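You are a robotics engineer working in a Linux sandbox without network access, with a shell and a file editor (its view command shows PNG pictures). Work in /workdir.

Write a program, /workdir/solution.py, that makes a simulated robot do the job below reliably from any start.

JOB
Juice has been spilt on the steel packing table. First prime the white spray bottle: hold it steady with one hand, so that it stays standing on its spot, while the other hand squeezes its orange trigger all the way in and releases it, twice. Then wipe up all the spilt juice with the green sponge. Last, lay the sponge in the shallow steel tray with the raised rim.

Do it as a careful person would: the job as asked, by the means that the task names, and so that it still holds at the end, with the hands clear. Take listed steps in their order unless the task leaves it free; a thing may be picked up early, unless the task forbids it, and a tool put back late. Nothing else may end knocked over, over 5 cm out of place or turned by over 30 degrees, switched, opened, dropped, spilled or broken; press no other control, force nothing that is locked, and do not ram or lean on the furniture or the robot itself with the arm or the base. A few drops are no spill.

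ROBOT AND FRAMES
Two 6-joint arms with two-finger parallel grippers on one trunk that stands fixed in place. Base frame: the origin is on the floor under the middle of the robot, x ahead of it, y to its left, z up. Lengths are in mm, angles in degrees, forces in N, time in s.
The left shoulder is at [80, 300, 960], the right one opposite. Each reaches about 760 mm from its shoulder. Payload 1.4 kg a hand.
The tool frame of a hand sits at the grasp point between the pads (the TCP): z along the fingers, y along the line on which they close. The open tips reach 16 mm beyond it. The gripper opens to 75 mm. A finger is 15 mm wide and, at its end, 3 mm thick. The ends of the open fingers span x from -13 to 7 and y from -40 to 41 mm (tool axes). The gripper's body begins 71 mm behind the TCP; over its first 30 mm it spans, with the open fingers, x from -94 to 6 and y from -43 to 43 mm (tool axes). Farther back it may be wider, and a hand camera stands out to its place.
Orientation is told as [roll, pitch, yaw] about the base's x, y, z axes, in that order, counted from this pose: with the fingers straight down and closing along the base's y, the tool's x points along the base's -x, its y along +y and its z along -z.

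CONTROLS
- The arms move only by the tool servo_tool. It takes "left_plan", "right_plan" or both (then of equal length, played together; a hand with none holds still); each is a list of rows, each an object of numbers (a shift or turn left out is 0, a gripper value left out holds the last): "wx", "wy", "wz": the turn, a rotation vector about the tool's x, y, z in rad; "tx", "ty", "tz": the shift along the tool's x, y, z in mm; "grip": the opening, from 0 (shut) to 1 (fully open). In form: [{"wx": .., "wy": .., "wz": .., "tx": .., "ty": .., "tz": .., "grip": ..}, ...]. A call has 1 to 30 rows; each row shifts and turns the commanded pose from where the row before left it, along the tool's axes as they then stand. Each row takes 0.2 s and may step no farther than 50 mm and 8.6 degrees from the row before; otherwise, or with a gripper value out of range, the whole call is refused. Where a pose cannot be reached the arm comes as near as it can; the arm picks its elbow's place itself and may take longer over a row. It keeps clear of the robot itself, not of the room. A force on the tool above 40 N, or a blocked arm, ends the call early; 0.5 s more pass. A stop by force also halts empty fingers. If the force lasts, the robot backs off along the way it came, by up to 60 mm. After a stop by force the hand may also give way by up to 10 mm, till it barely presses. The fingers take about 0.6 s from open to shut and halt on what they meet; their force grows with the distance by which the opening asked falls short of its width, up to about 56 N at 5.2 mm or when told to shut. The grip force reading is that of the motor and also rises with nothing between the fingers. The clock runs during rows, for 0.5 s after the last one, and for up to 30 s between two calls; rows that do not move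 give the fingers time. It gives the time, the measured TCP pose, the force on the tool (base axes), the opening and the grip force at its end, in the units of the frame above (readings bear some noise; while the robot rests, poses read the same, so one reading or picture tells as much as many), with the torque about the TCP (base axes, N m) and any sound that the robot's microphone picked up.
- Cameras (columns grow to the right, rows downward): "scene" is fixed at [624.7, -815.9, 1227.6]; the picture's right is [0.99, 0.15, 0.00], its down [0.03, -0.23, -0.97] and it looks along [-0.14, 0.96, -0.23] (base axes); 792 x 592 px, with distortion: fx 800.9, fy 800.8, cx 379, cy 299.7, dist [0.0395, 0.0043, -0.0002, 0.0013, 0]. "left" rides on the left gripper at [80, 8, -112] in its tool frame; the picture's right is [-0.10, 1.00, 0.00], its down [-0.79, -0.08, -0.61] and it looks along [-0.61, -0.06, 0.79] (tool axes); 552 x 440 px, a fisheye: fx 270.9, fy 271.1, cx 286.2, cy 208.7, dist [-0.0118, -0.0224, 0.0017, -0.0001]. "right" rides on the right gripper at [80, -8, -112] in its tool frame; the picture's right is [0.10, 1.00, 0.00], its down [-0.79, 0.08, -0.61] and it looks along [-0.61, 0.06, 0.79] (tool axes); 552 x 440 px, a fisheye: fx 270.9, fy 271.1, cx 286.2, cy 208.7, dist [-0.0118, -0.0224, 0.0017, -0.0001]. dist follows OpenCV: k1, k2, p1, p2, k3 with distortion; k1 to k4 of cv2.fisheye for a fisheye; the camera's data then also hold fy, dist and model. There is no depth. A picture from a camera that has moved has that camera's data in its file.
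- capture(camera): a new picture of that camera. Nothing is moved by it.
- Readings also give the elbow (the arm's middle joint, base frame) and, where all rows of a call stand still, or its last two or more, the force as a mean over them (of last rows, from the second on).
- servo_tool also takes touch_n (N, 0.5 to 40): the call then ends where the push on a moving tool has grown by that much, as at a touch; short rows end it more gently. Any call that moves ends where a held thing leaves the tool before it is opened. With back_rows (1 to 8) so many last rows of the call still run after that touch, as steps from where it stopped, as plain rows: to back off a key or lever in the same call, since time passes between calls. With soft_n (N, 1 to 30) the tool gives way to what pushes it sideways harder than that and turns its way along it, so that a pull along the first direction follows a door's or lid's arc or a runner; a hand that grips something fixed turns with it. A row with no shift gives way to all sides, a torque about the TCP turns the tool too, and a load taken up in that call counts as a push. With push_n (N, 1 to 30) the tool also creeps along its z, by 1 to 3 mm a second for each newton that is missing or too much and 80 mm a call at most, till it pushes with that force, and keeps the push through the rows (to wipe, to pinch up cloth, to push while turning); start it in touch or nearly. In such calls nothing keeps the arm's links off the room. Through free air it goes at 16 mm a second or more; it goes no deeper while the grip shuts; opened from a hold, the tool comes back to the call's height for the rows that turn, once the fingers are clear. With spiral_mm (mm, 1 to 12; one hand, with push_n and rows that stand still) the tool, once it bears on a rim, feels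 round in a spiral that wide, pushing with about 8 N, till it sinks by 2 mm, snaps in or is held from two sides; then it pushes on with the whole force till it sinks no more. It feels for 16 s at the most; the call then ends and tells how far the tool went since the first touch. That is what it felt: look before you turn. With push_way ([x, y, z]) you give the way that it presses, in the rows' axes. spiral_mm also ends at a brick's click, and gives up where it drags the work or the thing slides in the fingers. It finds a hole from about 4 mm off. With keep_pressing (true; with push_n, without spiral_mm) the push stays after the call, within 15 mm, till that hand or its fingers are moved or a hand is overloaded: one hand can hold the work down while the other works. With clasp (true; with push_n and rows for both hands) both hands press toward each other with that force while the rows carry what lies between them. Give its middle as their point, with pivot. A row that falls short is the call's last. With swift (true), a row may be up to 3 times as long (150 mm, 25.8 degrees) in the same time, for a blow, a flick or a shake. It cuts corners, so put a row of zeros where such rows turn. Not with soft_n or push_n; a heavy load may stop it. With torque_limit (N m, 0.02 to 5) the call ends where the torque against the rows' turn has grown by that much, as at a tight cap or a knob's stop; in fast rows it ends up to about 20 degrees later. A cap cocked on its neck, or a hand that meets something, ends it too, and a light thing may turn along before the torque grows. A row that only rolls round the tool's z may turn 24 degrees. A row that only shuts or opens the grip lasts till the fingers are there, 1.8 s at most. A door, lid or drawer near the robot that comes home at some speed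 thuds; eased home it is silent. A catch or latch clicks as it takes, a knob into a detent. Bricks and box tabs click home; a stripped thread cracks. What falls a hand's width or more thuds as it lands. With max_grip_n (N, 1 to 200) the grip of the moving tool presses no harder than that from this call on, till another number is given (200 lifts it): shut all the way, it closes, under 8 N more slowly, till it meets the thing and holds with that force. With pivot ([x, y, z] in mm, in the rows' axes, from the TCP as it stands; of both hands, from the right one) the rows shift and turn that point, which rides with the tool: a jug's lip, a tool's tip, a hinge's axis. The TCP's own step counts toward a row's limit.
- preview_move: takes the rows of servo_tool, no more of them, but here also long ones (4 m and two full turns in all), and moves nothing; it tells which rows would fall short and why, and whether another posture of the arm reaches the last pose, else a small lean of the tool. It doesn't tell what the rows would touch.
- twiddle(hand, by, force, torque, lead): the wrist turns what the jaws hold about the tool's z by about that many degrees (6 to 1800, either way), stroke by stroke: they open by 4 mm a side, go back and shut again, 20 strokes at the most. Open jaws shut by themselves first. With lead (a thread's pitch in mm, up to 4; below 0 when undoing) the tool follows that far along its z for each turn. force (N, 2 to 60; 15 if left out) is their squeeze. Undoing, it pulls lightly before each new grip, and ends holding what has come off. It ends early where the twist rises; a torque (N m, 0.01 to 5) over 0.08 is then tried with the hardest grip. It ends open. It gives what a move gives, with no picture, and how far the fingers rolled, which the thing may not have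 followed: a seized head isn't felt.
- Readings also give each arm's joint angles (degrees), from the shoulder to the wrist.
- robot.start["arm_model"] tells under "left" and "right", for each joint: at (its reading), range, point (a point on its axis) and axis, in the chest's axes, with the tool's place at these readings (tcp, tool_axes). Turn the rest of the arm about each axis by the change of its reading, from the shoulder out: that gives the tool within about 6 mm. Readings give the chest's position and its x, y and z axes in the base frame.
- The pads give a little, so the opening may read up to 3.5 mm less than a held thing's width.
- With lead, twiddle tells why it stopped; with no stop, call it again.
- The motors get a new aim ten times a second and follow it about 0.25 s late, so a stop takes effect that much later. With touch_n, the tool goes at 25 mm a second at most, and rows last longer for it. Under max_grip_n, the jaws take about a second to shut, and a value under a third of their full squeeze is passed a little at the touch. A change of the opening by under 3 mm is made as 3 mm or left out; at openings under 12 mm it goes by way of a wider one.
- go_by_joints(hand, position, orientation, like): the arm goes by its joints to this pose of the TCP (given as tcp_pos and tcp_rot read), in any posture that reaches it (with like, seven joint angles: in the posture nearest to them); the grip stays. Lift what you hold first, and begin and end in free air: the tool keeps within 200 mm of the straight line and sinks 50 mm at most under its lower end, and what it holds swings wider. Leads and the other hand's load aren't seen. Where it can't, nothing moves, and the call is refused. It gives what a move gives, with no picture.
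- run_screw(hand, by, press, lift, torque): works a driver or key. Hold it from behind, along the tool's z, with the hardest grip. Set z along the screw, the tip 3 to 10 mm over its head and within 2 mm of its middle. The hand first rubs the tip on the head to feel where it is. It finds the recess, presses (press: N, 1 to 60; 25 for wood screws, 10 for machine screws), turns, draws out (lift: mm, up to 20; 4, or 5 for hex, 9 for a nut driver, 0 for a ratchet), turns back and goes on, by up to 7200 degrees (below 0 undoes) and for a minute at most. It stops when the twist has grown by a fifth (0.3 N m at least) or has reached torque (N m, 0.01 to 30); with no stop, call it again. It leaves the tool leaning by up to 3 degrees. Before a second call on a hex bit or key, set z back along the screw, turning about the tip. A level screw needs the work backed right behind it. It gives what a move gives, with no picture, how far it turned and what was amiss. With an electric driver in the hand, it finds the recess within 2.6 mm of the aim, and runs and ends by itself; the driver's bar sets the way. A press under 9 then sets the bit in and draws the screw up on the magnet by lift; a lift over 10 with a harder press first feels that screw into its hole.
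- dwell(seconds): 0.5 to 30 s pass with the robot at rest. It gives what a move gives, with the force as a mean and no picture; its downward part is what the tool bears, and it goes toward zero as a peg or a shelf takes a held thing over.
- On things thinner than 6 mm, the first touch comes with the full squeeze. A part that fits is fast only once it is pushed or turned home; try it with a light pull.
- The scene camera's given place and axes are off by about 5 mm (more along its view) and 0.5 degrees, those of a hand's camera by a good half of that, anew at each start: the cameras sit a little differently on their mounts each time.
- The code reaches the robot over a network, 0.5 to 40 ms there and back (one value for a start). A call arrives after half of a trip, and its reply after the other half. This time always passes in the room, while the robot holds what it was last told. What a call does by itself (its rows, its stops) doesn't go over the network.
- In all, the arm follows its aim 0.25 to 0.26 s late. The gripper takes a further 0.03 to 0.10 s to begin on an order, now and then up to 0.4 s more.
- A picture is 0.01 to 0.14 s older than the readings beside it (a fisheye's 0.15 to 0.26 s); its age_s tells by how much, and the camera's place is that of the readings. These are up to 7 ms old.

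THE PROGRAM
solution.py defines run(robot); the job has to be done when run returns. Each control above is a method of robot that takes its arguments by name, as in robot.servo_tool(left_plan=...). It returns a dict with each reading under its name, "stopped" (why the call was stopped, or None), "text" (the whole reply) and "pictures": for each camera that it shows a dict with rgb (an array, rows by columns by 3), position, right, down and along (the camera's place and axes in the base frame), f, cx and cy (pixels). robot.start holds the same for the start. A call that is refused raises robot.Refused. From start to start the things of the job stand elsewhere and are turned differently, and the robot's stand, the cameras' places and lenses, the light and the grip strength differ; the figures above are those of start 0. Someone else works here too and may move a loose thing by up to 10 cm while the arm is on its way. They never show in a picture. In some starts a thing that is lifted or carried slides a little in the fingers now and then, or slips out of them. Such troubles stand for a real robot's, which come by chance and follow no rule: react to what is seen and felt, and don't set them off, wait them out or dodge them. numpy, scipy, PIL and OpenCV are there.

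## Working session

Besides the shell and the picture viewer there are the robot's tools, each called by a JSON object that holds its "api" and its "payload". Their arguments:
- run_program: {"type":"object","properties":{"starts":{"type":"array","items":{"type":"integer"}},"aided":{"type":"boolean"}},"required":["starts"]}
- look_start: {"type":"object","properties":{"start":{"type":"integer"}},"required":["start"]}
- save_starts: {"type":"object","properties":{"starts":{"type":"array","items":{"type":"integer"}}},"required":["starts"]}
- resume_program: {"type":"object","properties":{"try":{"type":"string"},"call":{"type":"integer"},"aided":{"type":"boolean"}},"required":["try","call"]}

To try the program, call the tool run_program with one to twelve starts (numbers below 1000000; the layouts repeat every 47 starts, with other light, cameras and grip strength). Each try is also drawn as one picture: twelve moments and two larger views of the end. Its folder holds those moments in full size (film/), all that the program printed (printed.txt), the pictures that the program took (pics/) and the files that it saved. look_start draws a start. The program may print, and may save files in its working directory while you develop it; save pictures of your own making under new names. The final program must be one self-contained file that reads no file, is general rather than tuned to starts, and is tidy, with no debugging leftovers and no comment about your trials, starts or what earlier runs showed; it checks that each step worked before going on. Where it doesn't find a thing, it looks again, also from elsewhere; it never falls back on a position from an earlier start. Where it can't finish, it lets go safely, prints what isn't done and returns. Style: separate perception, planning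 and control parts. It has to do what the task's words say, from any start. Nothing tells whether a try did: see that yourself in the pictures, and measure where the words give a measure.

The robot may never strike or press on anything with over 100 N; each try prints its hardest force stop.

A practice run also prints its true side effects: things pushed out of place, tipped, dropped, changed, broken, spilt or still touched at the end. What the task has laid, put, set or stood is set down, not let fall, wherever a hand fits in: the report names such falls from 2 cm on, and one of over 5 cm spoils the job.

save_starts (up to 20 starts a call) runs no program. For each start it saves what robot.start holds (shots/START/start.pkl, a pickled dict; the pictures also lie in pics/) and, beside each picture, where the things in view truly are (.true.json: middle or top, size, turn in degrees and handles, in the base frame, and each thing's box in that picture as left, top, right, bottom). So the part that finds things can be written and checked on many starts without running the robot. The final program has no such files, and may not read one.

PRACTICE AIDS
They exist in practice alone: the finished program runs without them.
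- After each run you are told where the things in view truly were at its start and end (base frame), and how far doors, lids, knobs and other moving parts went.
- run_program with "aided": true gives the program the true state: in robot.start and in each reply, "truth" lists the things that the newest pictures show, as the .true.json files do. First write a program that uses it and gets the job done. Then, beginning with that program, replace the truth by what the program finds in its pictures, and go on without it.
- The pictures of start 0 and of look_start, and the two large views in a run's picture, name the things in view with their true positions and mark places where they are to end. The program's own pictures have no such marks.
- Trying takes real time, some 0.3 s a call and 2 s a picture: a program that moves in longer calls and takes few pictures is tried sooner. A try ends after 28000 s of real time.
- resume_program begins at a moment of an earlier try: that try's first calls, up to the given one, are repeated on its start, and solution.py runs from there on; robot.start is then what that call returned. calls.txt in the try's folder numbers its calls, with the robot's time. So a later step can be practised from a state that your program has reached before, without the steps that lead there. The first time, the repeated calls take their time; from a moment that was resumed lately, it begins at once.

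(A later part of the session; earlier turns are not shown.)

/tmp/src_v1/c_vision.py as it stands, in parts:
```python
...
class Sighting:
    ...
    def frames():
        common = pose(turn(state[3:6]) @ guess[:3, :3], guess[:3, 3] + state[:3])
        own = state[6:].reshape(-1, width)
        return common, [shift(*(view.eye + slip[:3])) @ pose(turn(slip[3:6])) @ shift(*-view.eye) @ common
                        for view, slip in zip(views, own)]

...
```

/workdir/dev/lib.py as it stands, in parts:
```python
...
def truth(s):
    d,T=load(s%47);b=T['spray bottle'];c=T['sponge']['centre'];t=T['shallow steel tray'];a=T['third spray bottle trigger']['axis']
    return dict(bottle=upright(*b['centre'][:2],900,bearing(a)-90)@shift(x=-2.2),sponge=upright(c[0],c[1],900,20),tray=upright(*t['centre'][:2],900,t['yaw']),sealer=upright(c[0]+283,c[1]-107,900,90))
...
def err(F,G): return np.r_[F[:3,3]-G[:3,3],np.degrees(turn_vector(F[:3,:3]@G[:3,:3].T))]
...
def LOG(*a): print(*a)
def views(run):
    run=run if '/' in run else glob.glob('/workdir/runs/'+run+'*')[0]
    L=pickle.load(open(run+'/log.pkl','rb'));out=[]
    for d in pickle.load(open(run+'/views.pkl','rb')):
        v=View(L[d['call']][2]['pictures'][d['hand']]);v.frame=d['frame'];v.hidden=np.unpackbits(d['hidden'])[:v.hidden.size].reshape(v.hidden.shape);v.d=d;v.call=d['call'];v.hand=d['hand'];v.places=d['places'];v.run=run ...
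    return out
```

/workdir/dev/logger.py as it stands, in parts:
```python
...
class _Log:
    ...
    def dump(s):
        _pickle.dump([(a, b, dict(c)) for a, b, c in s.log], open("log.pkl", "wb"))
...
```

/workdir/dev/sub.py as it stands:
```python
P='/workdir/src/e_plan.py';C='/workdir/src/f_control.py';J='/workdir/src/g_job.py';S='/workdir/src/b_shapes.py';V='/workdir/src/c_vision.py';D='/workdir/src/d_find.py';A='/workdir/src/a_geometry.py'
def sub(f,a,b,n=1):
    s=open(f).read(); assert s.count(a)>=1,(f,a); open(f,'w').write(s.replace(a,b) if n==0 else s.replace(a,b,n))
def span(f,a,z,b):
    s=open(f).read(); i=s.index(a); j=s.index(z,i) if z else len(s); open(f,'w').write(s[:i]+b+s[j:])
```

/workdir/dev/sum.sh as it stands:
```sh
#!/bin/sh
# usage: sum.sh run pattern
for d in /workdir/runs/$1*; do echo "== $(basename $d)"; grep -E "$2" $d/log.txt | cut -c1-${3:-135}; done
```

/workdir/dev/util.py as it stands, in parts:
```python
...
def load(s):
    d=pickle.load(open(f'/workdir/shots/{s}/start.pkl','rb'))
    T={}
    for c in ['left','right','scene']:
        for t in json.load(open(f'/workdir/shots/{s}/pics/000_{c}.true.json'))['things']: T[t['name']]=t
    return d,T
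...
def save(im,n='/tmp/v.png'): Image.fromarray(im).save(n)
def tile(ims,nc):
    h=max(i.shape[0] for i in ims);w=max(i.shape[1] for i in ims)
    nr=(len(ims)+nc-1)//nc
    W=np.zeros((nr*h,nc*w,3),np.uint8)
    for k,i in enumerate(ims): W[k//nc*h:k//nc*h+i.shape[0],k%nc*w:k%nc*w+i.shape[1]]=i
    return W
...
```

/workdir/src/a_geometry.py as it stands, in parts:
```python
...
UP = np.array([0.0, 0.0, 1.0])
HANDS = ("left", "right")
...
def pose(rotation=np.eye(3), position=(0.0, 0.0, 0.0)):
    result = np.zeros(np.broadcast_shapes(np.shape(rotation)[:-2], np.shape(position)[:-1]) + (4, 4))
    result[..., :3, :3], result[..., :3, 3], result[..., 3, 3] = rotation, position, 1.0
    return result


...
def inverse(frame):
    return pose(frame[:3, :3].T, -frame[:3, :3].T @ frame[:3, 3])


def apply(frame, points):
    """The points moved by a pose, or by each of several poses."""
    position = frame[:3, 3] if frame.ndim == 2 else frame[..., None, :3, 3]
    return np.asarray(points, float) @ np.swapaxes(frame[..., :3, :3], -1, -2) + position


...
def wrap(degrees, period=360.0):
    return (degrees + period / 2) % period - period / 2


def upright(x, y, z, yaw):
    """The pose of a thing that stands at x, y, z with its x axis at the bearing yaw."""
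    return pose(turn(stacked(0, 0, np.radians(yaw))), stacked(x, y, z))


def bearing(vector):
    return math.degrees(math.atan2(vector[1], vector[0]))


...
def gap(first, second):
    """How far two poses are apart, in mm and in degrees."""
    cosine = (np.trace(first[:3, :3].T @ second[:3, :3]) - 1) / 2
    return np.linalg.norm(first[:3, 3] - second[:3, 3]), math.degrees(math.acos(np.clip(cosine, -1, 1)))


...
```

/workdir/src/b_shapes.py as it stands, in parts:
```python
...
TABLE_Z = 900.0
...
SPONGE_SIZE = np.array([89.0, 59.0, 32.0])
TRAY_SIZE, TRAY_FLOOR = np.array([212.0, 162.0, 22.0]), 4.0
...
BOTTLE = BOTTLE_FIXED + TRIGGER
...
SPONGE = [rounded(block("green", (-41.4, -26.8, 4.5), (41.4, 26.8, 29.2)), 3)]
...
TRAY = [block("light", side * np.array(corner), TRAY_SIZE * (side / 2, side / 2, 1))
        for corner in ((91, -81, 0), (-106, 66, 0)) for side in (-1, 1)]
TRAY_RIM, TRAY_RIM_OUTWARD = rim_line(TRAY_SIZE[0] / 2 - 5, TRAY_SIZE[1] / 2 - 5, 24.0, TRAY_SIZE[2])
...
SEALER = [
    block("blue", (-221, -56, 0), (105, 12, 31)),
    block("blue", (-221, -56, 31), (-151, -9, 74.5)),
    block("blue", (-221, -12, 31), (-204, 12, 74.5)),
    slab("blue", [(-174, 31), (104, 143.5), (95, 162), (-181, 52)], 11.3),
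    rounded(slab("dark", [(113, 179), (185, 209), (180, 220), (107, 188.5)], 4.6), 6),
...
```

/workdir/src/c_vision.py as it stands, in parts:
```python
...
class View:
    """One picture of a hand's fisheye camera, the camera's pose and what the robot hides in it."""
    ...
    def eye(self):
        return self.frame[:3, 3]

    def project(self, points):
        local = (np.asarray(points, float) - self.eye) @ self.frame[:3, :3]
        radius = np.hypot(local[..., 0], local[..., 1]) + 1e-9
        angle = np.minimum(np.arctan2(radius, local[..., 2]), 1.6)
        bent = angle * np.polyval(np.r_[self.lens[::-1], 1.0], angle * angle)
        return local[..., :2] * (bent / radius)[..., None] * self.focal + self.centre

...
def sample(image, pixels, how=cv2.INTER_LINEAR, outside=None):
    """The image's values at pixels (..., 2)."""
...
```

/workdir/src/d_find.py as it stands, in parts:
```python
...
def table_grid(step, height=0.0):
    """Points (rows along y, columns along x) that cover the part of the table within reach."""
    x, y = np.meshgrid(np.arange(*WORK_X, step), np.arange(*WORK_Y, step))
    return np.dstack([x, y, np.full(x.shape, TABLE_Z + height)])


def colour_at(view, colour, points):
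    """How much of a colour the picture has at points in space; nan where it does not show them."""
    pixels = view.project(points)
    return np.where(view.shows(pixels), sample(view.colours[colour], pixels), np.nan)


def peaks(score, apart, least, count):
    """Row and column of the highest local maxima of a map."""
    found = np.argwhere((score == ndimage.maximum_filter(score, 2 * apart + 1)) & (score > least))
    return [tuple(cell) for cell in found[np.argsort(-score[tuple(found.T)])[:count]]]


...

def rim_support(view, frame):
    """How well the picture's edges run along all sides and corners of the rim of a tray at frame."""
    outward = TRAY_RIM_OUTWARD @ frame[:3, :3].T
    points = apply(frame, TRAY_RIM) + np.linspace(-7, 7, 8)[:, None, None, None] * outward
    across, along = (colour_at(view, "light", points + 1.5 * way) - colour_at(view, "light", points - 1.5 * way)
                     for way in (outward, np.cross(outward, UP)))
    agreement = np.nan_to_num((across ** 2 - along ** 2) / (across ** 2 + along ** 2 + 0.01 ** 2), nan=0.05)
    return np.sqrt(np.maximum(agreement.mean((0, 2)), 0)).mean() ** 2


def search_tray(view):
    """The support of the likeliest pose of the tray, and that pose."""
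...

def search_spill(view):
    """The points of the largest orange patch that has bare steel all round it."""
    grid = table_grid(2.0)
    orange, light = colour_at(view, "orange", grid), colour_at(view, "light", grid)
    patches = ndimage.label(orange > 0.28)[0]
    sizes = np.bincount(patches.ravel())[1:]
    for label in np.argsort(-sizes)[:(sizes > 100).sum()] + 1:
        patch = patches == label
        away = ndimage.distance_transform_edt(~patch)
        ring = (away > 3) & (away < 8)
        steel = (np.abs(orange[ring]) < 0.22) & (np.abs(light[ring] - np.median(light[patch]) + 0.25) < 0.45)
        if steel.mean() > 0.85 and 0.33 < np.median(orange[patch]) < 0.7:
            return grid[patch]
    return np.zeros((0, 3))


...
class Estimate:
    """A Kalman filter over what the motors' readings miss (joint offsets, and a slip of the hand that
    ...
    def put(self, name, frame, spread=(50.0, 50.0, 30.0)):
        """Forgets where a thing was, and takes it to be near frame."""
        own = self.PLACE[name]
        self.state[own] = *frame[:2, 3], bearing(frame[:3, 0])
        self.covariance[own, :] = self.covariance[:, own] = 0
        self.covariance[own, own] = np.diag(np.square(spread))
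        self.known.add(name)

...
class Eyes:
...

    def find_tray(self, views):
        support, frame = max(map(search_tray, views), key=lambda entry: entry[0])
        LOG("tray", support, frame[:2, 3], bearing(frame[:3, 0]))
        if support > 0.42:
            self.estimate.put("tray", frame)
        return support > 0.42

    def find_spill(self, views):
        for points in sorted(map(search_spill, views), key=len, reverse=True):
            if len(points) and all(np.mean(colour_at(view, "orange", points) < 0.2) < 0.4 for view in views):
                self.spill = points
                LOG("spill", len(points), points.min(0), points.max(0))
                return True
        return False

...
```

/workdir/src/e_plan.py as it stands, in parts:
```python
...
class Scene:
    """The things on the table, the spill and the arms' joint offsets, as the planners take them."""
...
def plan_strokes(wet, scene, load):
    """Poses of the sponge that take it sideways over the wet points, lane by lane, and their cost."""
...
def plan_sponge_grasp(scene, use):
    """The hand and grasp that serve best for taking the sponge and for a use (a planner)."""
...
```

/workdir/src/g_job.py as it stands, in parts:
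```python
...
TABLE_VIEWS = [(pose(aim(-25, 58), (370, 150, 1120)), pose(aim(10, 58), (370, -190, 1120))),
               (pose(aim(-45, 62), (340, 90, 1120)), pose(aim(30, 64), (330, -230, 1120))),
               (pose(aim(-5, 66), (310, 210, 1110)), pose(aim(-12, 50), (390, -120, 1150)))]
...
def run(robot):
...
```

View /tmp/v.png

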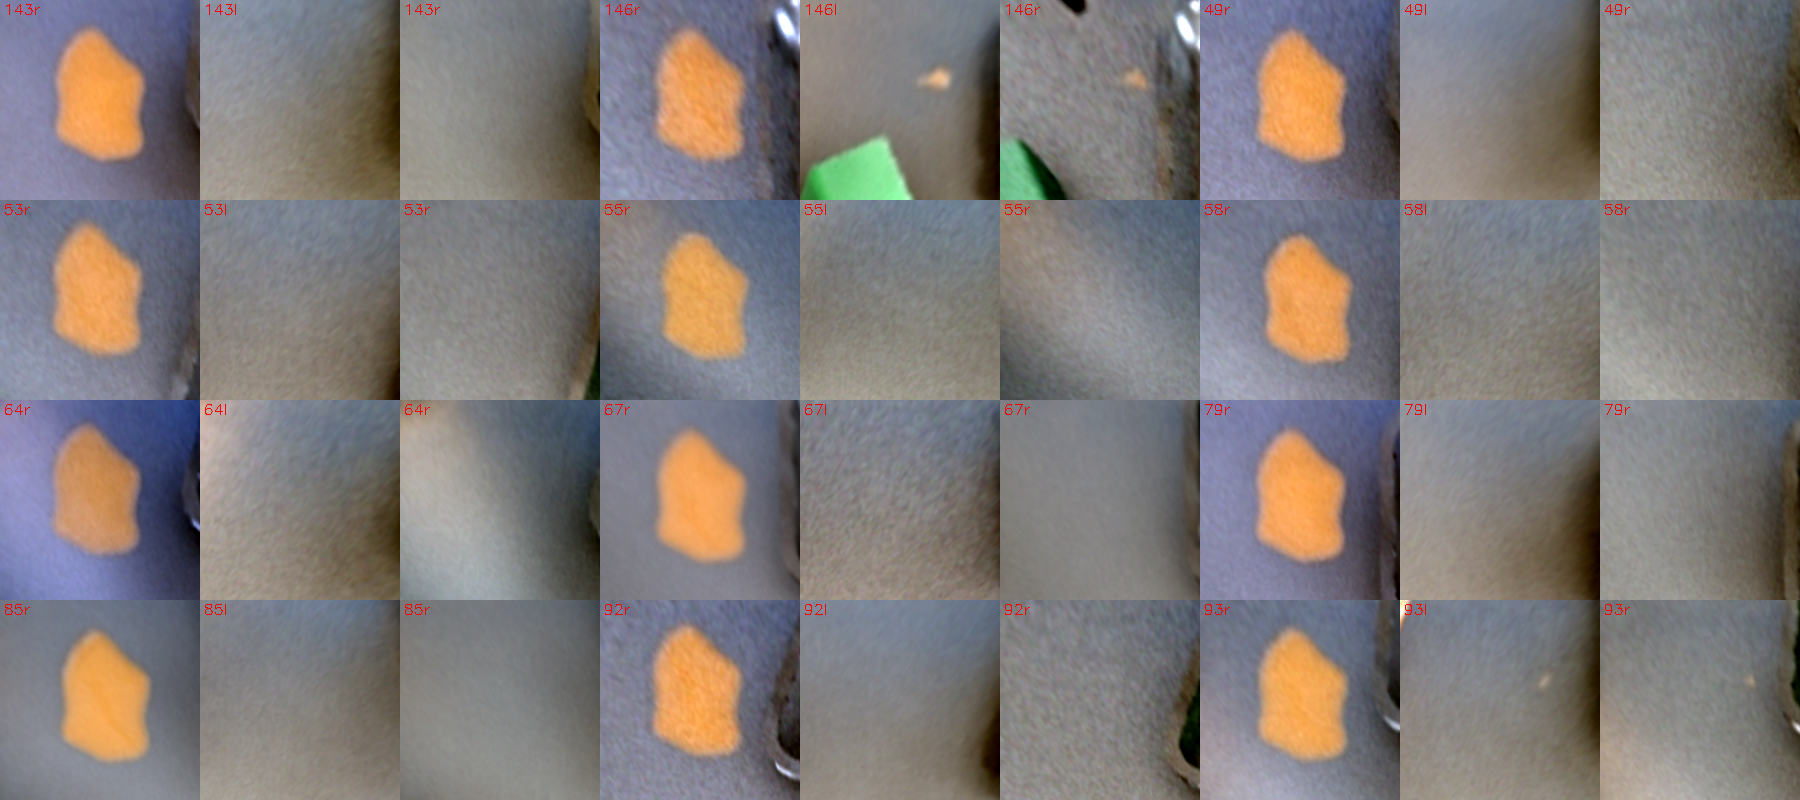

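```bash
cd /workdir/dev && export OMP_NUM_THREADS=1 OPENBLAS_NUM_THREADS=1; ./sum.sh 018 "sponge grasp|pressed|wiped|stop" 120 | grep -v "row 1" | head -60; cat t9.py
```

```text
== 018_start49
78 124s sponge grasp right [ 0.6  0.  -0.8 -3.   0.  23.5]
91 150s servo stop right stopped in row 2 (right hand): the held thing left the tool; the commanded pose is now the meas
96 159s pressed 0.47 [-0.1, 0.7, 3.4] 25
99 174s wiped [2.9 8.9 1.1] [3.8, 3.8, 2.8] 7.9
116 194s sponge grasp right [ 0.6  0.  -0.8 -3.   0.  23.5]
== 018_start53
164 240s sponge grasp left [ 0.7  0.  -0.7 -3.   0.  22.8]
173 261s servo stop left stopped in row 2 (left hand): the held thing left the tool; the commanded pose is now the measu
179 272s pressed -2.5 [0.5, -1.7, 5.4] 23
182 288s wiped [ 2.4  6.5 -1.6] [-3.7, 5.2, 0.7] 7.9
200 309s sponge grasp right [ 0.7  0.  -0.7 -3.   0.  22.8]
== 018_start55
117 169s sponge grasp left [ 0.5  0.  -0.8 -3.   0.  24.1]
138 208s pressed -3.53 [0.6, 0.0, 5.2] 29
141 227s wiped [12.8  3.9 -2.3] [5.7, -1.4, 2.6] 7.6
158 250s sponge grasp right [ 0.7  0.  -0.7 -3.   0.  22.8]
== 018_start58
175 266s sponge grasp left [  0.7   0.   -0.7 -13.    0.   22.8]
187 287s servo stop left stopped in row 2 (left hand): the held thing left the tool; the commanded pose is now the measu
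193 298s pressed 3.94 [-0.1, -0.5, 4.4] 25
196 314s wiped [6.7 5.6 4.8] [-1.0, 2.9, 2.1] 8.1
213 333s sponge grasp right [ 0.7  0.  -0.7 -3.   0.  22.8]
== 018_start64
44 77s servo stop left stopped in row 2 (left hand): the held thing left the tool; the commanded pose is now the measure
138 212s sponge grasp right [ 0.6  0.  -0.8 -3.   0.  23.5]
164 256s pressed -4.51 [1.1, 1.5, 4.3] 25
167 270s wiped [ 3.2  7.5 -2.7] [4.0, 4.2, 2.3] 7.9
184 290s sponge grasp right [ 0.6  0.  -0.8 -3.   0.  23.5]
== 018_start67
88 136s sponge grasp right [  0.7   0.   -0.7 -13.    0.   22.8]
106 171s pressed 0.88 [-1.2, 0.3, 4.7] 24
109 185s wiped [2.4 8.9 0.9] [5.7, 5.0, 2.5] 7.2
125 205s sponge grasp right [ 0.7  0.  -0.7 -3.   0.  22.8]
== 018_start79
103 150s sponge grasp right [ 0.6  0.  -0.8 -3.   0.  23.5]
115 176s servo stop right stopped in row 2 (right hand): the held thing left the tool; the commanded pose is now the mea
121 186s pressed -4.41 [-4.5, -2.1, 2.0] 20
123 198s wiped [ 4.3  7.3 -3.7] [5.4, 4.0, 2.0] 8.4
139 217s sponge grasp right [ 0.6  0.  -0.8 -3.   0.  23.5]
159 253s servo stop right stopped in row 2 (right hand): the held thing left the tool; the commanded pose is now the mea
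== 018_start85
182 258s sponge grasp left [ 0.6  0.  -0.8 -3.   0.  23.5]
198 286s servo stop left stopped in row 2 (left hand): the held thing left the tool; the commanded pose is now the measu
203 296s pressed 0.11 [0.6, -0.6, 4.5] 29
204 297s servo stop left stopped in row 4 (left hand): the held thing left the tool; the commanded pose is now the measu
207 316s wiped [ 4.7 -0.2  4.9] [-4.3, 4.6, 0.8] 7.0
224 336s sponge grasp right [ 0.6  0.  -0.8 -3.   0.  23.5]
== 018_start92
93 139s sponge grasp left [  0.7   0.   -0.7 -13.    0.   22.8]
113 176s pressed -0.68 [-0.3, 0.6, 4.0] 24
116 192s wiped [ 5.3  5.  -0.8] [-2.4, 3.6, 0.9] 7.1
132 213s sponge grasp right [ 0.7  0.  -0.7 -3.   0.  22.8]
== 018_start93
166 249s sponge grasp left [  0.7   0.   -0.7 -13.    0.   22.8]
188 288s pressed 1.26 [4.3, -5.2, 4.8] 20
190 301s wiped [6.1 9.1 2.3] [-3.3, 5.3, 1.3] 7.9
209 323s sponge grasp right [ 0.7  0.  -0.7 -3.   0.  22.8]
from lib import *
import time
from multiprocessing import Pool
def d(l): return '%s dip%d b%d'%(l.hand[0],round(-np.degrees(np.arcsin(l.grasp[2,2]))),abs(l.grasp[0,3]))
def job(s):
    G=truth(s);g=lattice(np.arange(-50,50,2),np.arange(-35,35,2),(0,));sp=G['sealer'][:3,3]+[-185,-42,0]+g[np.hypot(g[:,0]/52,g[:,1]/38)<1];sc=Scene(G,{h:np.zeros(6) for h in HANDS},sp);t=time.time();R=np.random.default_rng(0);o=str(s);up=shift(z=34)
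    H=ConvexHull(np.vstack([apply(G[n],p.corners) for n,S in[('bottle',BOTTLE),('sponge',SPONGE),('sealer',SEALER[:3]),('tray',TRAY)] for p in S])[:,:2])
    try:
        l=plan_sponge_grasp(sc,partial(plan_strokes,sp));c,st=plan_strokes(sp,sc,l);o+=' %s strokes %.1f %d'%(d(l),c,len(st))
        find_carry(sc,l,up@G['sponge'],up@st[0],R)
        r=plan_rest(sc,l,H);o+=' rest %s %d'%((r-G['sealer'])[:2,3],bearing(r[:3,0]));find_carry(sc,l,up@st[0],up@r,R);G['sponge']=r
        l=plan_sponge_grasp(sc,plan_laying);c,F=plan_laying(sc,l);o+=' %s lay %.1f %s'%(d(l),c,(F-G['tray'])[:2,3]);find_carry(sc,l,up@r,up@F,R)
    except Setback as e: o+=' !!'+str(e)
    return o+' %.0fs'%(time.time()-t)
if __name__=='__main__':
  for n in ('bottle','sponge','sealer','tray'):field(n)
  with Pool(2) as P:
    for o in P.imap(job,[int(a) for a in sys.argv[1:]] or range(47)):print(o,flush=True)
```

```bash
cd /workdir/dev && export OMP_NUM_THREADS=1 OPENBLAS_NUM_THREADS=1; cat > t14.py <<'E'
from lib import *
def plot(sc,wet,frames,txt):
    c=wet.mean(0);im=np.full((300,300,3),255,np.uint8);px=lambda P:(150-1.2*(P[...,[1,0]]-c[[1,0]])).round().astype(np.int32)
    d=np.max([np.min(SPONGE_SIZE[:2]/2-np.abs(apply(inverse(f),wet)[:,:2]),1) for f in frames],0)
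    for p,k in zip(px(wet),d):cv2.circle(im,tuple(map(int,p)),2,(255,0,0) if k<5 else (255,160,0) if k<12 else (0,200,0),-1)
    for n,S in(('tray',TRAY),('bottle',BOTTLE[:1]),('sealer',SEALER[:1])):
        for p in S:cv2.polylines(im,[cv2.convexHull(px(apply(sc.places[n],p.corners)))],True,(0,0,0))
    cv2.polylines(im,[px(np.array(frames)[:,:3,3])],False,(0,0,255));cv2.polylines(im,[cv2.convexHull(px(apply(frames[0],SPONGE[0].corners)))],True,(0,120,0))
    cv2.putText(im,txt+' min%d'%d.min(),(3,14),0,.5,(0,0,0));return im
if __name__=='__main__':
  ims=[]
  for run,call in(('018_start93',166),('018_start79',103),('018_start67',88),('018_start92',93),('018_start49',78)):
    v={v.call:v for v in views(run)}[call];sc=Scene(v.places,{h:v.d['state'][Estimate.OFFSETS[h]] for h in HANDS},v.d['spill']);wet=sc.spill
    l=plan_sponge_grasp(sc,partial(plan_strokes,wet));c,st=plan_strokes(wet,sc,l);print(run,l.hand,c,err(v.places['tray'],truth(int(run[9:]))['tray']))
    ims.append(plot(sc,wet,st,run[9:]))
  save(tile(ims,5))
E
python3 t14.py
```

```text
018_start93 left 1.3708362111641088 [  -2.    0.    0.   -0.   -0. -179.]
018_start79 right 0.23466431228990697 [ -5. -15.   0.   0.   0.  -1.]
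018_start67 left 0.8554863785751627 [  2.   2.   0.   0.   0. 178.]
018_start92 left 0.8658648904518484 [-1. -3.  0.  0.  0.  0.]
018_start49 right 10.134102622908232 [  -1.   46.    0.   -0.   -0. -173.]
```

View /tmp/v.png

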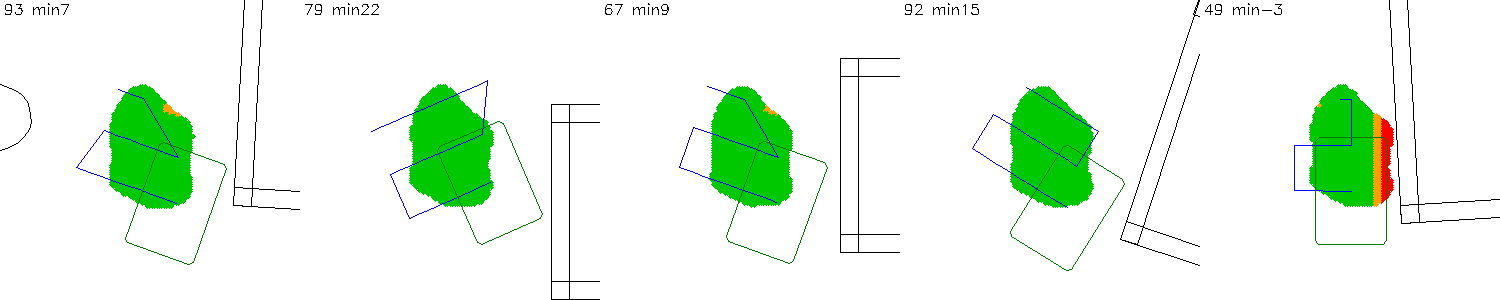

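```bash
cd /workdir/dev && export OMP_NUM_THREADS=1 OPENBLAS_NUM_THREADS=1; cat > t15.py <<'E'
from lib import *
import os
from multiprocessing import Pool
def pairs(run):
    V=views(run);o=[]
    for a,b in zip(V,V[1:]):
        if a.hand=='left' and b.hand=='right' and b.call==a.call+1 and any(gap(b.d['tools']['right'],t[1])[0]<25 and gap(b.d['tools']['right'],t[1])[1]<12 for t in TABLE_VIEWS):o.append((a,b))
    return o
RUNS=[r for r in sorted(glob.glob('/workdir/runs/0*')) if os.path.exists(r+'/views.pkl')]
def terr(f,G): e=err(f,G);return np.array([e[0],e[1],wrap(e[5],180)])
def job(run):
    o=[]
    for p in pairs(run)[:2]:
        G=truth(int(run.split('start')[1]))['tray'];r=[search_tray(v) for v in p]
        o.append((run[14:],p[0].call,[(s,terr(f,G)) for s,f in r]))
    return o
if __name__=='__main__':
    with Pool(2) as P: R=sum(P.map(job,RUNS),[])
    print(len(RUNS),len(R))
    for n,c,r in R:
        if any(np.abs(e).max()>9 for s,e in r):print(n,c,*['%.2f %s'%(s,e.round().astype(int)) for s,e in r])
E
time python3 t15.py
```

```text
40 60
009_start29 5 0.39 [-25  25 -85] 0.57 [-1 -3 -1]
010_start29 5 0.42 [-27  25 -85] 0.54 [-17  -1   2]
011_start29 5 0.41 [-29  25 -82] 0.60 [-1 -3 -1]
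011_start29 82 0.44 [-31  25 -85] 0.55 [ -5 -11  -4]
012_start0 89 0.47 [-11  -1  -1] 0.54 [-1 -3  2]
012_start29 5 0.42 [-27  25 -85] 0.56 [-1 -3 -1]
012_start29 88 0.42 [-27  23 -85] 0.56 [-3 -5 -4]
013_start143 5 0.36 [-23  26 -17] 0.50 [-27   0   4]
013_start143 138 0.36 [-7  8  1] 0.52 [-35   4   1]
013_start146 5 0.47 [-20   9 -10] 0.47 [-18  -1   2]
013_start147 116 0.43 [-23  39  -8] 0.42 [1 3 4]
013_start150 5 0.36 [-26  14 -81] 0.42 [2 2 3]
013_start152 5 0.50 [ 3 12 -1] 0.52 [ -3 -12  -1]
013_start152 92 0.50 [5 6 2] 0.52 [-7 10  5]
014_start146 5 0.47 [-18   5 -10] 0.47 [-2  1  2]
014_start150 5 0.35 [294  64  60] 0.42 [2 6 0]
015_start142 5 0.52 [-1 10 -2] 0.51 [ 3  6 -2]
015_start154 5 0.40 [-34  33  -3] 0.47 [-32  -5   3]
016_start142 5 0.53 [-1 10 -5] 0.50 [ 1  6 -2]
016_start73 5 0.38 [-32  27  -5] 0.54 [-22  -1   1]
017_start71 5 0.45 [-4  2 -4] 0.53 [10  8 -1]
017_start73 5 0.35 [-28  31  -5] 0.50 [-2 -1  4]
017_start77 5 0.40 [-39  27   1] 0.47 [-31  -5   7]
018_start49 5 0.45 [ 1 42  7] 0.46 [1 0 1]
018_start53 5 0.40 [-21  37  -8] 0.50 [11  5  1]
018_start53 163 0.48 [-37  35  -2] 0.51 [-1  3  4]
018_start58 5 0.45 [ 3 12  2] 0.44 [ -5 -10  -1]
018_start58 174 0.53 [11  4  2] 0.53 [5 0 2]
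018_start64 5 0.33 [-29   2  -6] 0.49 [-31   8   3]
018_start64 137 0.40 [-21   8   6] 0.48 [-35   4   3]
018_start67 87 0.42 [-2  0  1] 0.57 [-22  -2   4]
018_start79 5 0.39 [-7 -1  8] 0.53 [ -5 -11  -1]
018_start79 102 0.58 [-9  5  2] 0.55 [ -3 -15  -1]
018_start85 181 0.45 [-32  14 -89] 0.61 [ 4 -2  1]
018_start93 5 0.45 [-8 10 -2] 0.53 [ 0 -2  1]
018_start93 165 0.44 [-10  34   1] 0.49 [-28  -6   4]
real	2m59.388s
user	5m41.343s
sys	0m6.253s
```

```bash
cd /workdir/dev && export OMP_NUM_THREADS=1 OPENBLAS_NUM_THREADS=1; cat > t16.py <<'E'
from t15 import *
ims=[]
for n in ['018_start49','018_start64','017_start77','018_start93','013_start150','018_start79']:
    run='/workdir/runs/'+n;p=pairs(run)[0];G=truth(int(n.split('start')[1]))['tray'];c=G[:3,3]
    x,y=np.meshgrid(np.arange(150,-150,-.8),np.arange(150,-150,-.8),indexing='ij');g=np.dstack([x+c[0],y+c[1],0*x+922])
    for v in p:
        im=sample(v.rgb,v.project(g),cv2.INTER_CUBIC).astype(float);im=np.uint8(np.clip(im/np.median(im)*110,0,255))
        for q in apply(G,TRAY_RIM).reshape(-1,3)[::6]:cv2.circle(im,tuple(map(int,(150-(q-c)[[1,0]])/.8)),1,(255,0,0),-1)
        ims.append(im)
save(tile(ims,4))
E
python3 t16.py
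```

```text
(no output)
```

View /tmp/v.png

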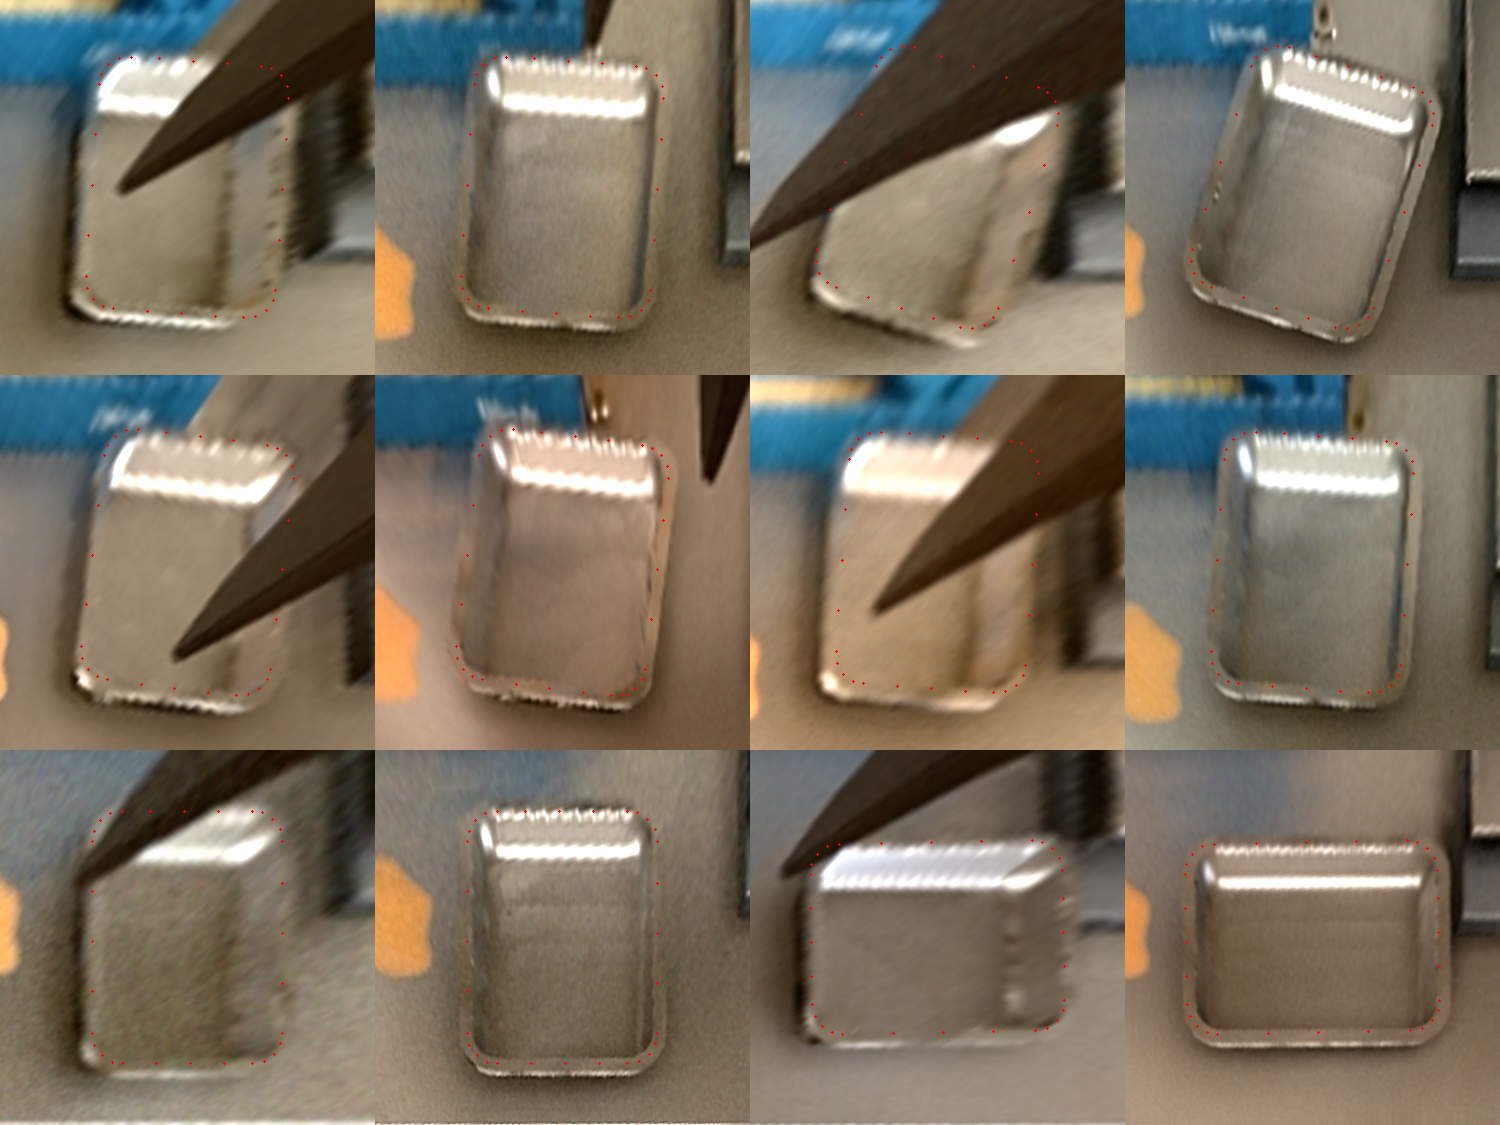

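```bash
cd /workdir/dev && export OMP_NUM_THREADS=1 OPENBLAS_NUM_THREADS=1; cat > t17.py <<'E'
from t15 import *
D=[]
for run in RUNS:
    ps=pairs(run)
    for p in ps[:2]+ps[2:][-1:]:
        for v in p: v.colours={'light':v.colours['light']};v.rgb=None
        D.append((run[14:],p,truth(int(run.split('start')[1]))['tray']))
pickle.dump([(n,[v.__dict__ for v in p],G) for n,p,G in D],open('/tmp/traydata.pkl','wb'));print(len(D))
# mean profiles by facing
offs=np.arange(-50,26,2.);acc={}
for n,p,G in D:
    v=p[1]
    for k in (1,3,5,7):
        o=TRAY_RIM_OUTWARD[k]@G[:3,:3].T;P=apply(G,TRAY_RIM[k])+5*o
        s=(P.mean(0)-v.eye);f=(s@o[0])/-s[2]
        pr=np.nanmean(colour_at(v,'light',P+offs[:,None,None]*o),1);g=np.diff(pr);e=g*g/(g*g+.02**2)
        acc.setdefault(round(f*2)/2,[]).append(e)
print('   ',' '.join('%3d'%o for o in offs[1:]-1))
for f in sorted(acc):print('%4.1f'%f,' '.join('%3d'%(x*100) for x in np.nanmean(acc[f],0)),len(acc[f]))
E
python3 t17.py 2>/dev/null
```

```text
80
    -49 -47 -45 -43 -41 -39 -37 -35 -33 -31 -29 -27 -25 -23 -21 -19 -17 -15 -13 -11  -9  -7  -5  -3  -1   1   3   5   7   9  11  13  15  17  19  21  23
-1.5   1   3   5   6   6   7   6   5   4   5  10  13   9   5   3   5   7   6   1   3  10   5   4  26  60  41  58  98  99  99  89  55  89  78  63  64  73 3
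-1.0   7   5   5   7   7   8   9   8   8   8   8   8  10  15  22  25  24  22  32  62  77  64  47  58  76  80  87  92  92  84  89  83  85  83  81  76  71 55
-0.5  13   9   9   8   6   8   9   9   9  10  14  18  26  37  48  55  55  62  69  84  72  48  48  66  83  85  94  87  92  93  89  88  80  70  53  48  47 23
 0.0   8   9   7   8   9   8  10  13  19  26  30  35  37  36  32  49  61  78  84  73  83  71  48  37  48  60  70  68  58  52  44  42  43  34  30  31  26 46
 0.5   4   6  11  16  23  30  40  50  57  61  59  48  47  50  52  51  54  58  58  64  61  43  36  36  42  47  49  46  43  39  35  35  36  34  27  22  21 108
 1.0  15  21  28  34  47  66  77  76  65  73  58  55  44  25  12  13   8  24  41  42  34  27  39  42  44  39  28  23  19  20  22  20  15  11  10  12  10 5
 1.5  51  66  79  85  90  85  83  86  88  90  79  63  38  24  25  37  55  62  69  75  78  89  89  85  72  56  46  30  23  17  11   8   7   6   6   8  10 51
 2.0  91  93  87  72  74  77  82  86  82  67  47  27  14  13  28  45  47  46  62  82  85  90  92  83  74  58  40  34  28  14  16  17  13  14  18  17  18 29
```

```bash
cd /workdir/dev && export OMP_NUM_THREADS=1 OPENBLAS_NUM_THREADS=1; cat > t18.py <<'E'
from lib import *
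from multiprocessing import Pool
import warnings;warnings.simplefilter('ignore')
def terr(f,G): e=err(f,G);return np.array([e[0],e[1],wrap(e[5],180)])
D=pickle.load(open('/tmp/traydata.pkl','rb'))
def mk(d): v=View.__new__(View);v.__dict__=d;return v
def feats(view,frame):
    outward = TRAY_RIM_OUTWARD @ frame[:3, :3].T;base=apply(frame, TRAY_RIM);o=[]
    for offs,z in((np.arange(-9,8,2),0),(np.arange(-20,-9,2),-16),(np.arange(-48,-33,2),-19)):
        points=base+z*UP+offs[:,None,None,None]*outward
        across, along = (colour_at(view, "light", points + 1.5 * way) - colour_at(view, "light", points - 1.5 * way) for way in (outward, np.cross(outward, UP)))
        o.append(np.nan_to_num((across ** 2 - along ** 2) / (across ** 2 + along ** 2 + 0.01 ** 2), nan=0.05).mean((0,2)))
        o.append(np.nan_to_num((across ** 2 - along ** 2) / (across ** 2 + along ** 2 + 0.025 ** 2), nan=0.05).mean((0,2)))
    return o
def job(i):
    n,p,G=D[i];out=[]
    for d in p:
        v=mk(d);fr=[]
        global rim_support
        import lib
        lib.rim_support=lambda v,f:(fr.append(f),0)[1]
        lib.search_tray(v)
        out.append((np.array([terr(f,G) for f in fr]),np.array([[feats(mk(e),f) for e in p] for f in fr])))
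    return n,out
if __name__=='__main__':
    with Pool(2) as P: pickle.dump(P.map(job,range(len(D))),open('/tmp/trayfeat.pkl','wb'))
E
time python3 t18.py; cat > t19.py <<'E'
import pickle,numpy as np
R=pickle.load(open('/tmp/trayfeat.pkl','rb'))
sq=lambda a:np.sqrt(np.maximum(a,0)).mean(-1)**2
def ev(name,f):
    o=name
    for k in (0,1):
        e=[];m=[];t=[];fa=[]
        for n,out in R:
            E,F=out[k];s=f(F[:,k]);d=np.maximum(np.hypot(E[:,0],E[:,1]),1.5*abs(E[:,2]));e.append(d[s.argmax()]);m.append(s[d<14].max(initial=0)-s[d>22].max());t.append(s.max());fa.append(s[d>150].max())
        e=np.array(e);o+=' | >14:%d >22:%d med%.1f margin %.2f %.2f top %.2f %.2f far %.2f'%((e>14).sum(),(e>22).sum(),np.median(e),np.min(m),np.median(m),np.min(t),np.median(t),np.max(fa))
    print(o)
for j in (0,1):
  for wf in (0,.5):
    for wn in (0,.5,1):
        ev('%d %.1f %.1f'%(j,wf,wn),lambda F:sq((F[:,j]+wf*F[:,2+j])/(1+wf))-wn*F[:,4+j,1::2].mean(-1))
E
python3 t19.py
```

```text
0 0.0 0.0 | >14:33 >22:30 med10.8 margin -0.11 0.01 top 0.31 0.43 far 0.41 | >14:22 >22:11 med7.1 margin -0.09 0.06 top 0.40 0.49 far 0.40
0 0.0 0.5 | >14:19 >22:18 med7.9 margin -0.12 0.05 top 0.30 0.43 far 0.39 | >14:11 >22:7 med6.0 margin -0.05 0.09 top 0.37 0.48 far 0.48
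0 0.0 1.0 | >14:23 >22:22 med9.2 margin -0.20 0.07 top 0.32 0.45 far 0.45 | >14:7 >22:4 med5.8 margin -0.03 0.11 top 0.35 0.49 far 0.58
0 0.5 0.0 | >14:26 >22:22 med7.8 margin -0.10 0.02 top 0.27 0.38 far 0.28 | >14:10 >22:5 med6.4 margin -0.03 0.06 top 0.34 0.43 far 0.32
0 0.5 0.5 | >14:14 >22:11 med7.6 margin -0.09 0.05 top 0.26 0.38 far 0.30 | >14:6 >22:1 med6.0 margin -0.01 0.09 top 0.33 0.42 far 0.30
0 0.5 1.0 | >14:21 >22:18 med9.3 margin -0.17 0.06 top 0.27 0.40 far 0.38 | >14:8 >22:0 med6.0 margin -0.01 0.09 top 0.31 0.42 far 0.40
1 0.0 0.0 | >14:18 >22:15 med7.5 margin -0.10 0.04 top 0.27 0.38 far 0.33 | >14:11 >22:7 med6.0 margin -0.06 0.07 top 0.36 0.43 far 0.36
1 0.0 0.5 | >14:10 >22:10 med7.5 margin -0.10 0.07 top 0.26 0.38 far 0.32 | >14:5 >22:3 med6.0 margin -0.01 0.10 top 0.33 0.43 far 0.45
1 0.0 1.0 | >14:13 >22:11 med7.6 margin -0.12 0.08 top 0.28 0.39 far 0.36 | >14:3 >22:1 med5.7 margin -0.06 0.12 top 0.32 0.44 far 0.54
1 0.5 0.0 | >14:11 >22:9 med7.0 margin -0.09 0.04 top 0.25 0.34 far 0.24 | >14:5 >22:2 med6.0 margin -0.02 0.08 top 0.30 0.37 far 0.25
1 0.5 0.5 | >14:6 >22:4 med6.9 margin -0.09 0.07 top 0.20 0.34 far 0.25 | >14:3 >22:0 med6.0 margin 0.02 0.10 top 0.29 0.38 far 0.28
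1 0.5 1.0 | >14:8 >22:7 med7.5 margin -0.09 0.08 top 0.22 0.35 far 0.31 | >14:4 >22:0 med6.0 margin 0.02 0.10 top 0.29 0.38 far 0.37
real	3m11.726s
user	5m56.158s
sys	0m1.944s
```

```bash
cd /workdir/dev && export OMP_NUM_THREADS=1 OPENBLAS_NUM_THREADS=1; python3 - <<'E'
from sub import *
span(D,'def rim_support(view, frame):','def search_spill','''def tray_support(view, frame):
    """How well the picture's edges run all round the rim and the foot of the wall of a tray at frame,
    and not over its smooth floor."""
    outward = TRAY_RIM_OUTWARD @ frame[:3, :3].T

    def edges(first, last, depth):
        points = apply(frame, TRAY_RIM) - depth * UP + np.arange(first, last + 1, 2)[:, None, None, None] * outward
        across, along = (colour_at(view, "light", points + 1.5 * way) - colour_at(view, "light", points - 1.5 * way)
                         for way in (outward, np.cross(outward, UP)))
        agreement = (across ** 2 - along ** 2) / (across ** 2 + along ** 2 + 0.025 ** 2)
        return np.nan_to_num(agreement, nan=0.05).mean((0, 2))

    wall = (2 * edges(-9, 7, 0) + edges(-20, -10, 16)) / 3
    return np.sqrt(np.maximum(wall, 0)).mean() ** 2 - 0.5 * edges(-48, -34, 19)[1::2].mean()


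def tray_guesses(view):
    """The poses of the tray at which its rim lies best along the picture's edges."""
    step = 2.0
    grid = table_grid(step, TRAY_SIZE[2])
    along_y, along_x = np.nan_to_num(np.gradient(colour_at(view, "light", grid)))
    grain = (along_x + 1j * along_y) ** 2
    grain /= np.abs(grain) + 0.012 ** 2
    guesses = []
    for yaw in range(0, 180, 4):
        spin = np.exp(1j * math.radians(yaw))
        points, outward = (line.reshape(-1, 3) @ (spin, 1j * spin, 0) for line in (TRAY_RIM, TRAY_RIM_OUTWARD))
        pattern = np.zeros((141, 141), complex)
        for out in range(-8, 7, 2):
            cells = (points + out * outward) / step + (70.5 + 70.5j)
            np.add.at(pattern, (cells.imag.astype(int), cells.real.astype(int)), outward ** 2 / 8 / len(points))
        match = sum(cv2.filter2D(np.float32(half(grain)), -1, np.float32(half(pattern))) for half in (np.real, np.imag))
        guesses += [upright(*grid[cell][:2], TABLE_Z, yaw) for cell in peaks(match, 5, 0.1, 4)]
    return guesses


def climb(merit, frame):
    """The upright pose near frame where merit is highest."""
    steps = np.vstack([np.zeros(3), np.eye(3), -np.eye(3)])
    for x, y, yaw in (size * steps.T for size in (4, 4, 4, 2, 2, 1)):
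        frame = max(frame @ upright(x, y, 0, yaw / 2), key=merit)
    return frame


def search_tray(views):
    """The likeliest pose of the tray and its support; the picture that shows it best counts the most."""
    def merit(frame):
        return np.linalg.norm([max(tray_support(view, frame), 0) for view in views])

    guesses = [frame for view in views for frame in sorted(tray_guesses(view), key=partial(tray_support, view))[-3:]]
    frame = max((climb(merit, guess) for guess in guesses), key=merit, default=pose())
    return frame, max(tray_support(view, frame) for view in views)


''')
span(D,'    def find_tray(self, views):','    def find_spill','''    def find_tray(self, views):
        frame, support = search_tray(views)
        LOG("tray", support, frame[:2, 3], bearing(frame[:3, 0]))
        if support > 0.29:
            self.estimate.put("tray", frame)
        return support > 0.29

''')
E
cat > t18.py <<'E'
from lib import *
from multiprocessing import Pool
def terr(f,G): e=err(f,G);return np.array([e[0],e[1],wrap(e[5],180)])
D=pickle.load(open('/tmp/traydata.pkl','rb'))
def mk(d): v=View.__new__(View);v.__dict__=dict(d);return v
def job(i):
    n,p,G=D[i];V=[mk(d) for d in p];f,s=search_tray(V);s2=0
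    if i%3==0:
        for v in V:
            v.hidden=v.hidden.copy();cv2.fillConvexPoly(v.hidden,cv2.convexHull(v.project(apply(G,np.vstack([q.corners for q in TRAY])*1.1)).astype(np.int32)),1)
        s2=search_tray(V)[1]
    return n,p[0]['call'],s,terr(f,G),s2
if __name__=='__main__':
    with Pool(2) as P: R=P.map(job,range(len(D)))
    E=np.array([r[3] for r in R]);print('mean',E.mean(0),'std',E.std(0),'support',np.sort([r[2] for r in R])[:6].round(2).tolist(),'false',np.sort([r[4] for r in R])[-6:].round(2).tolist())
    for r in R:
        if np.abs(r[3]).max()>7:print(*r[:2],round(r[2],2),r[3])
E
time python3 t18.py
```

```text
mean [-2.7  0.  -0.2] std [3.8 4.6 2.4] support [0.3100000023841858, 0.3199999928474426, 0.33000001311302185, 0.3400000035762787, 0.3400000035762787, 0.3400000035762787] false [0.26, 0.26, 0.26, 0.27, 0.28, 0.28]
012_start29 168 0.42 [ 2.4 -3.  -7.5]
013_start143 204 0.39 [-8.6  6.3  0.5]
013_start146 297 0.35 [-8.   1.  -0.5]
013_start147 116 0.37 [-0.6 -8.1 -5.5]
013_start152 5 0.37 [-1.  12.6  1. ]
013_start152 92 0.43 [7.  8.1 5.5]
018_start49 77 0.42 [-7.5 -3.  -1. ]
018_start53 5 0.43 [ 0.2 -8.  -2. ]
018_start53 232 0.45 [-11.9   5.7   3. ]
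018_start58 5 0.35 [0.7 9.1 3. ]
018_start58 174 0.45 [9.  4.1 4.5]
018_start64 137 0.38 [-9.3 -3.8 -2. ]
018_start64 215 0.39 [-10.3 -10.    2. ]
018_start79 102 0.41 [-8.9  3.   1. ]
018_start92 5 0.38 [-2.7 -8.3 -3.5]
018_start93 5 0.38 [-3.9  7.6 -1. ]
real	4m7.364s
user	7m52.468s
sys	0m2.417s
```

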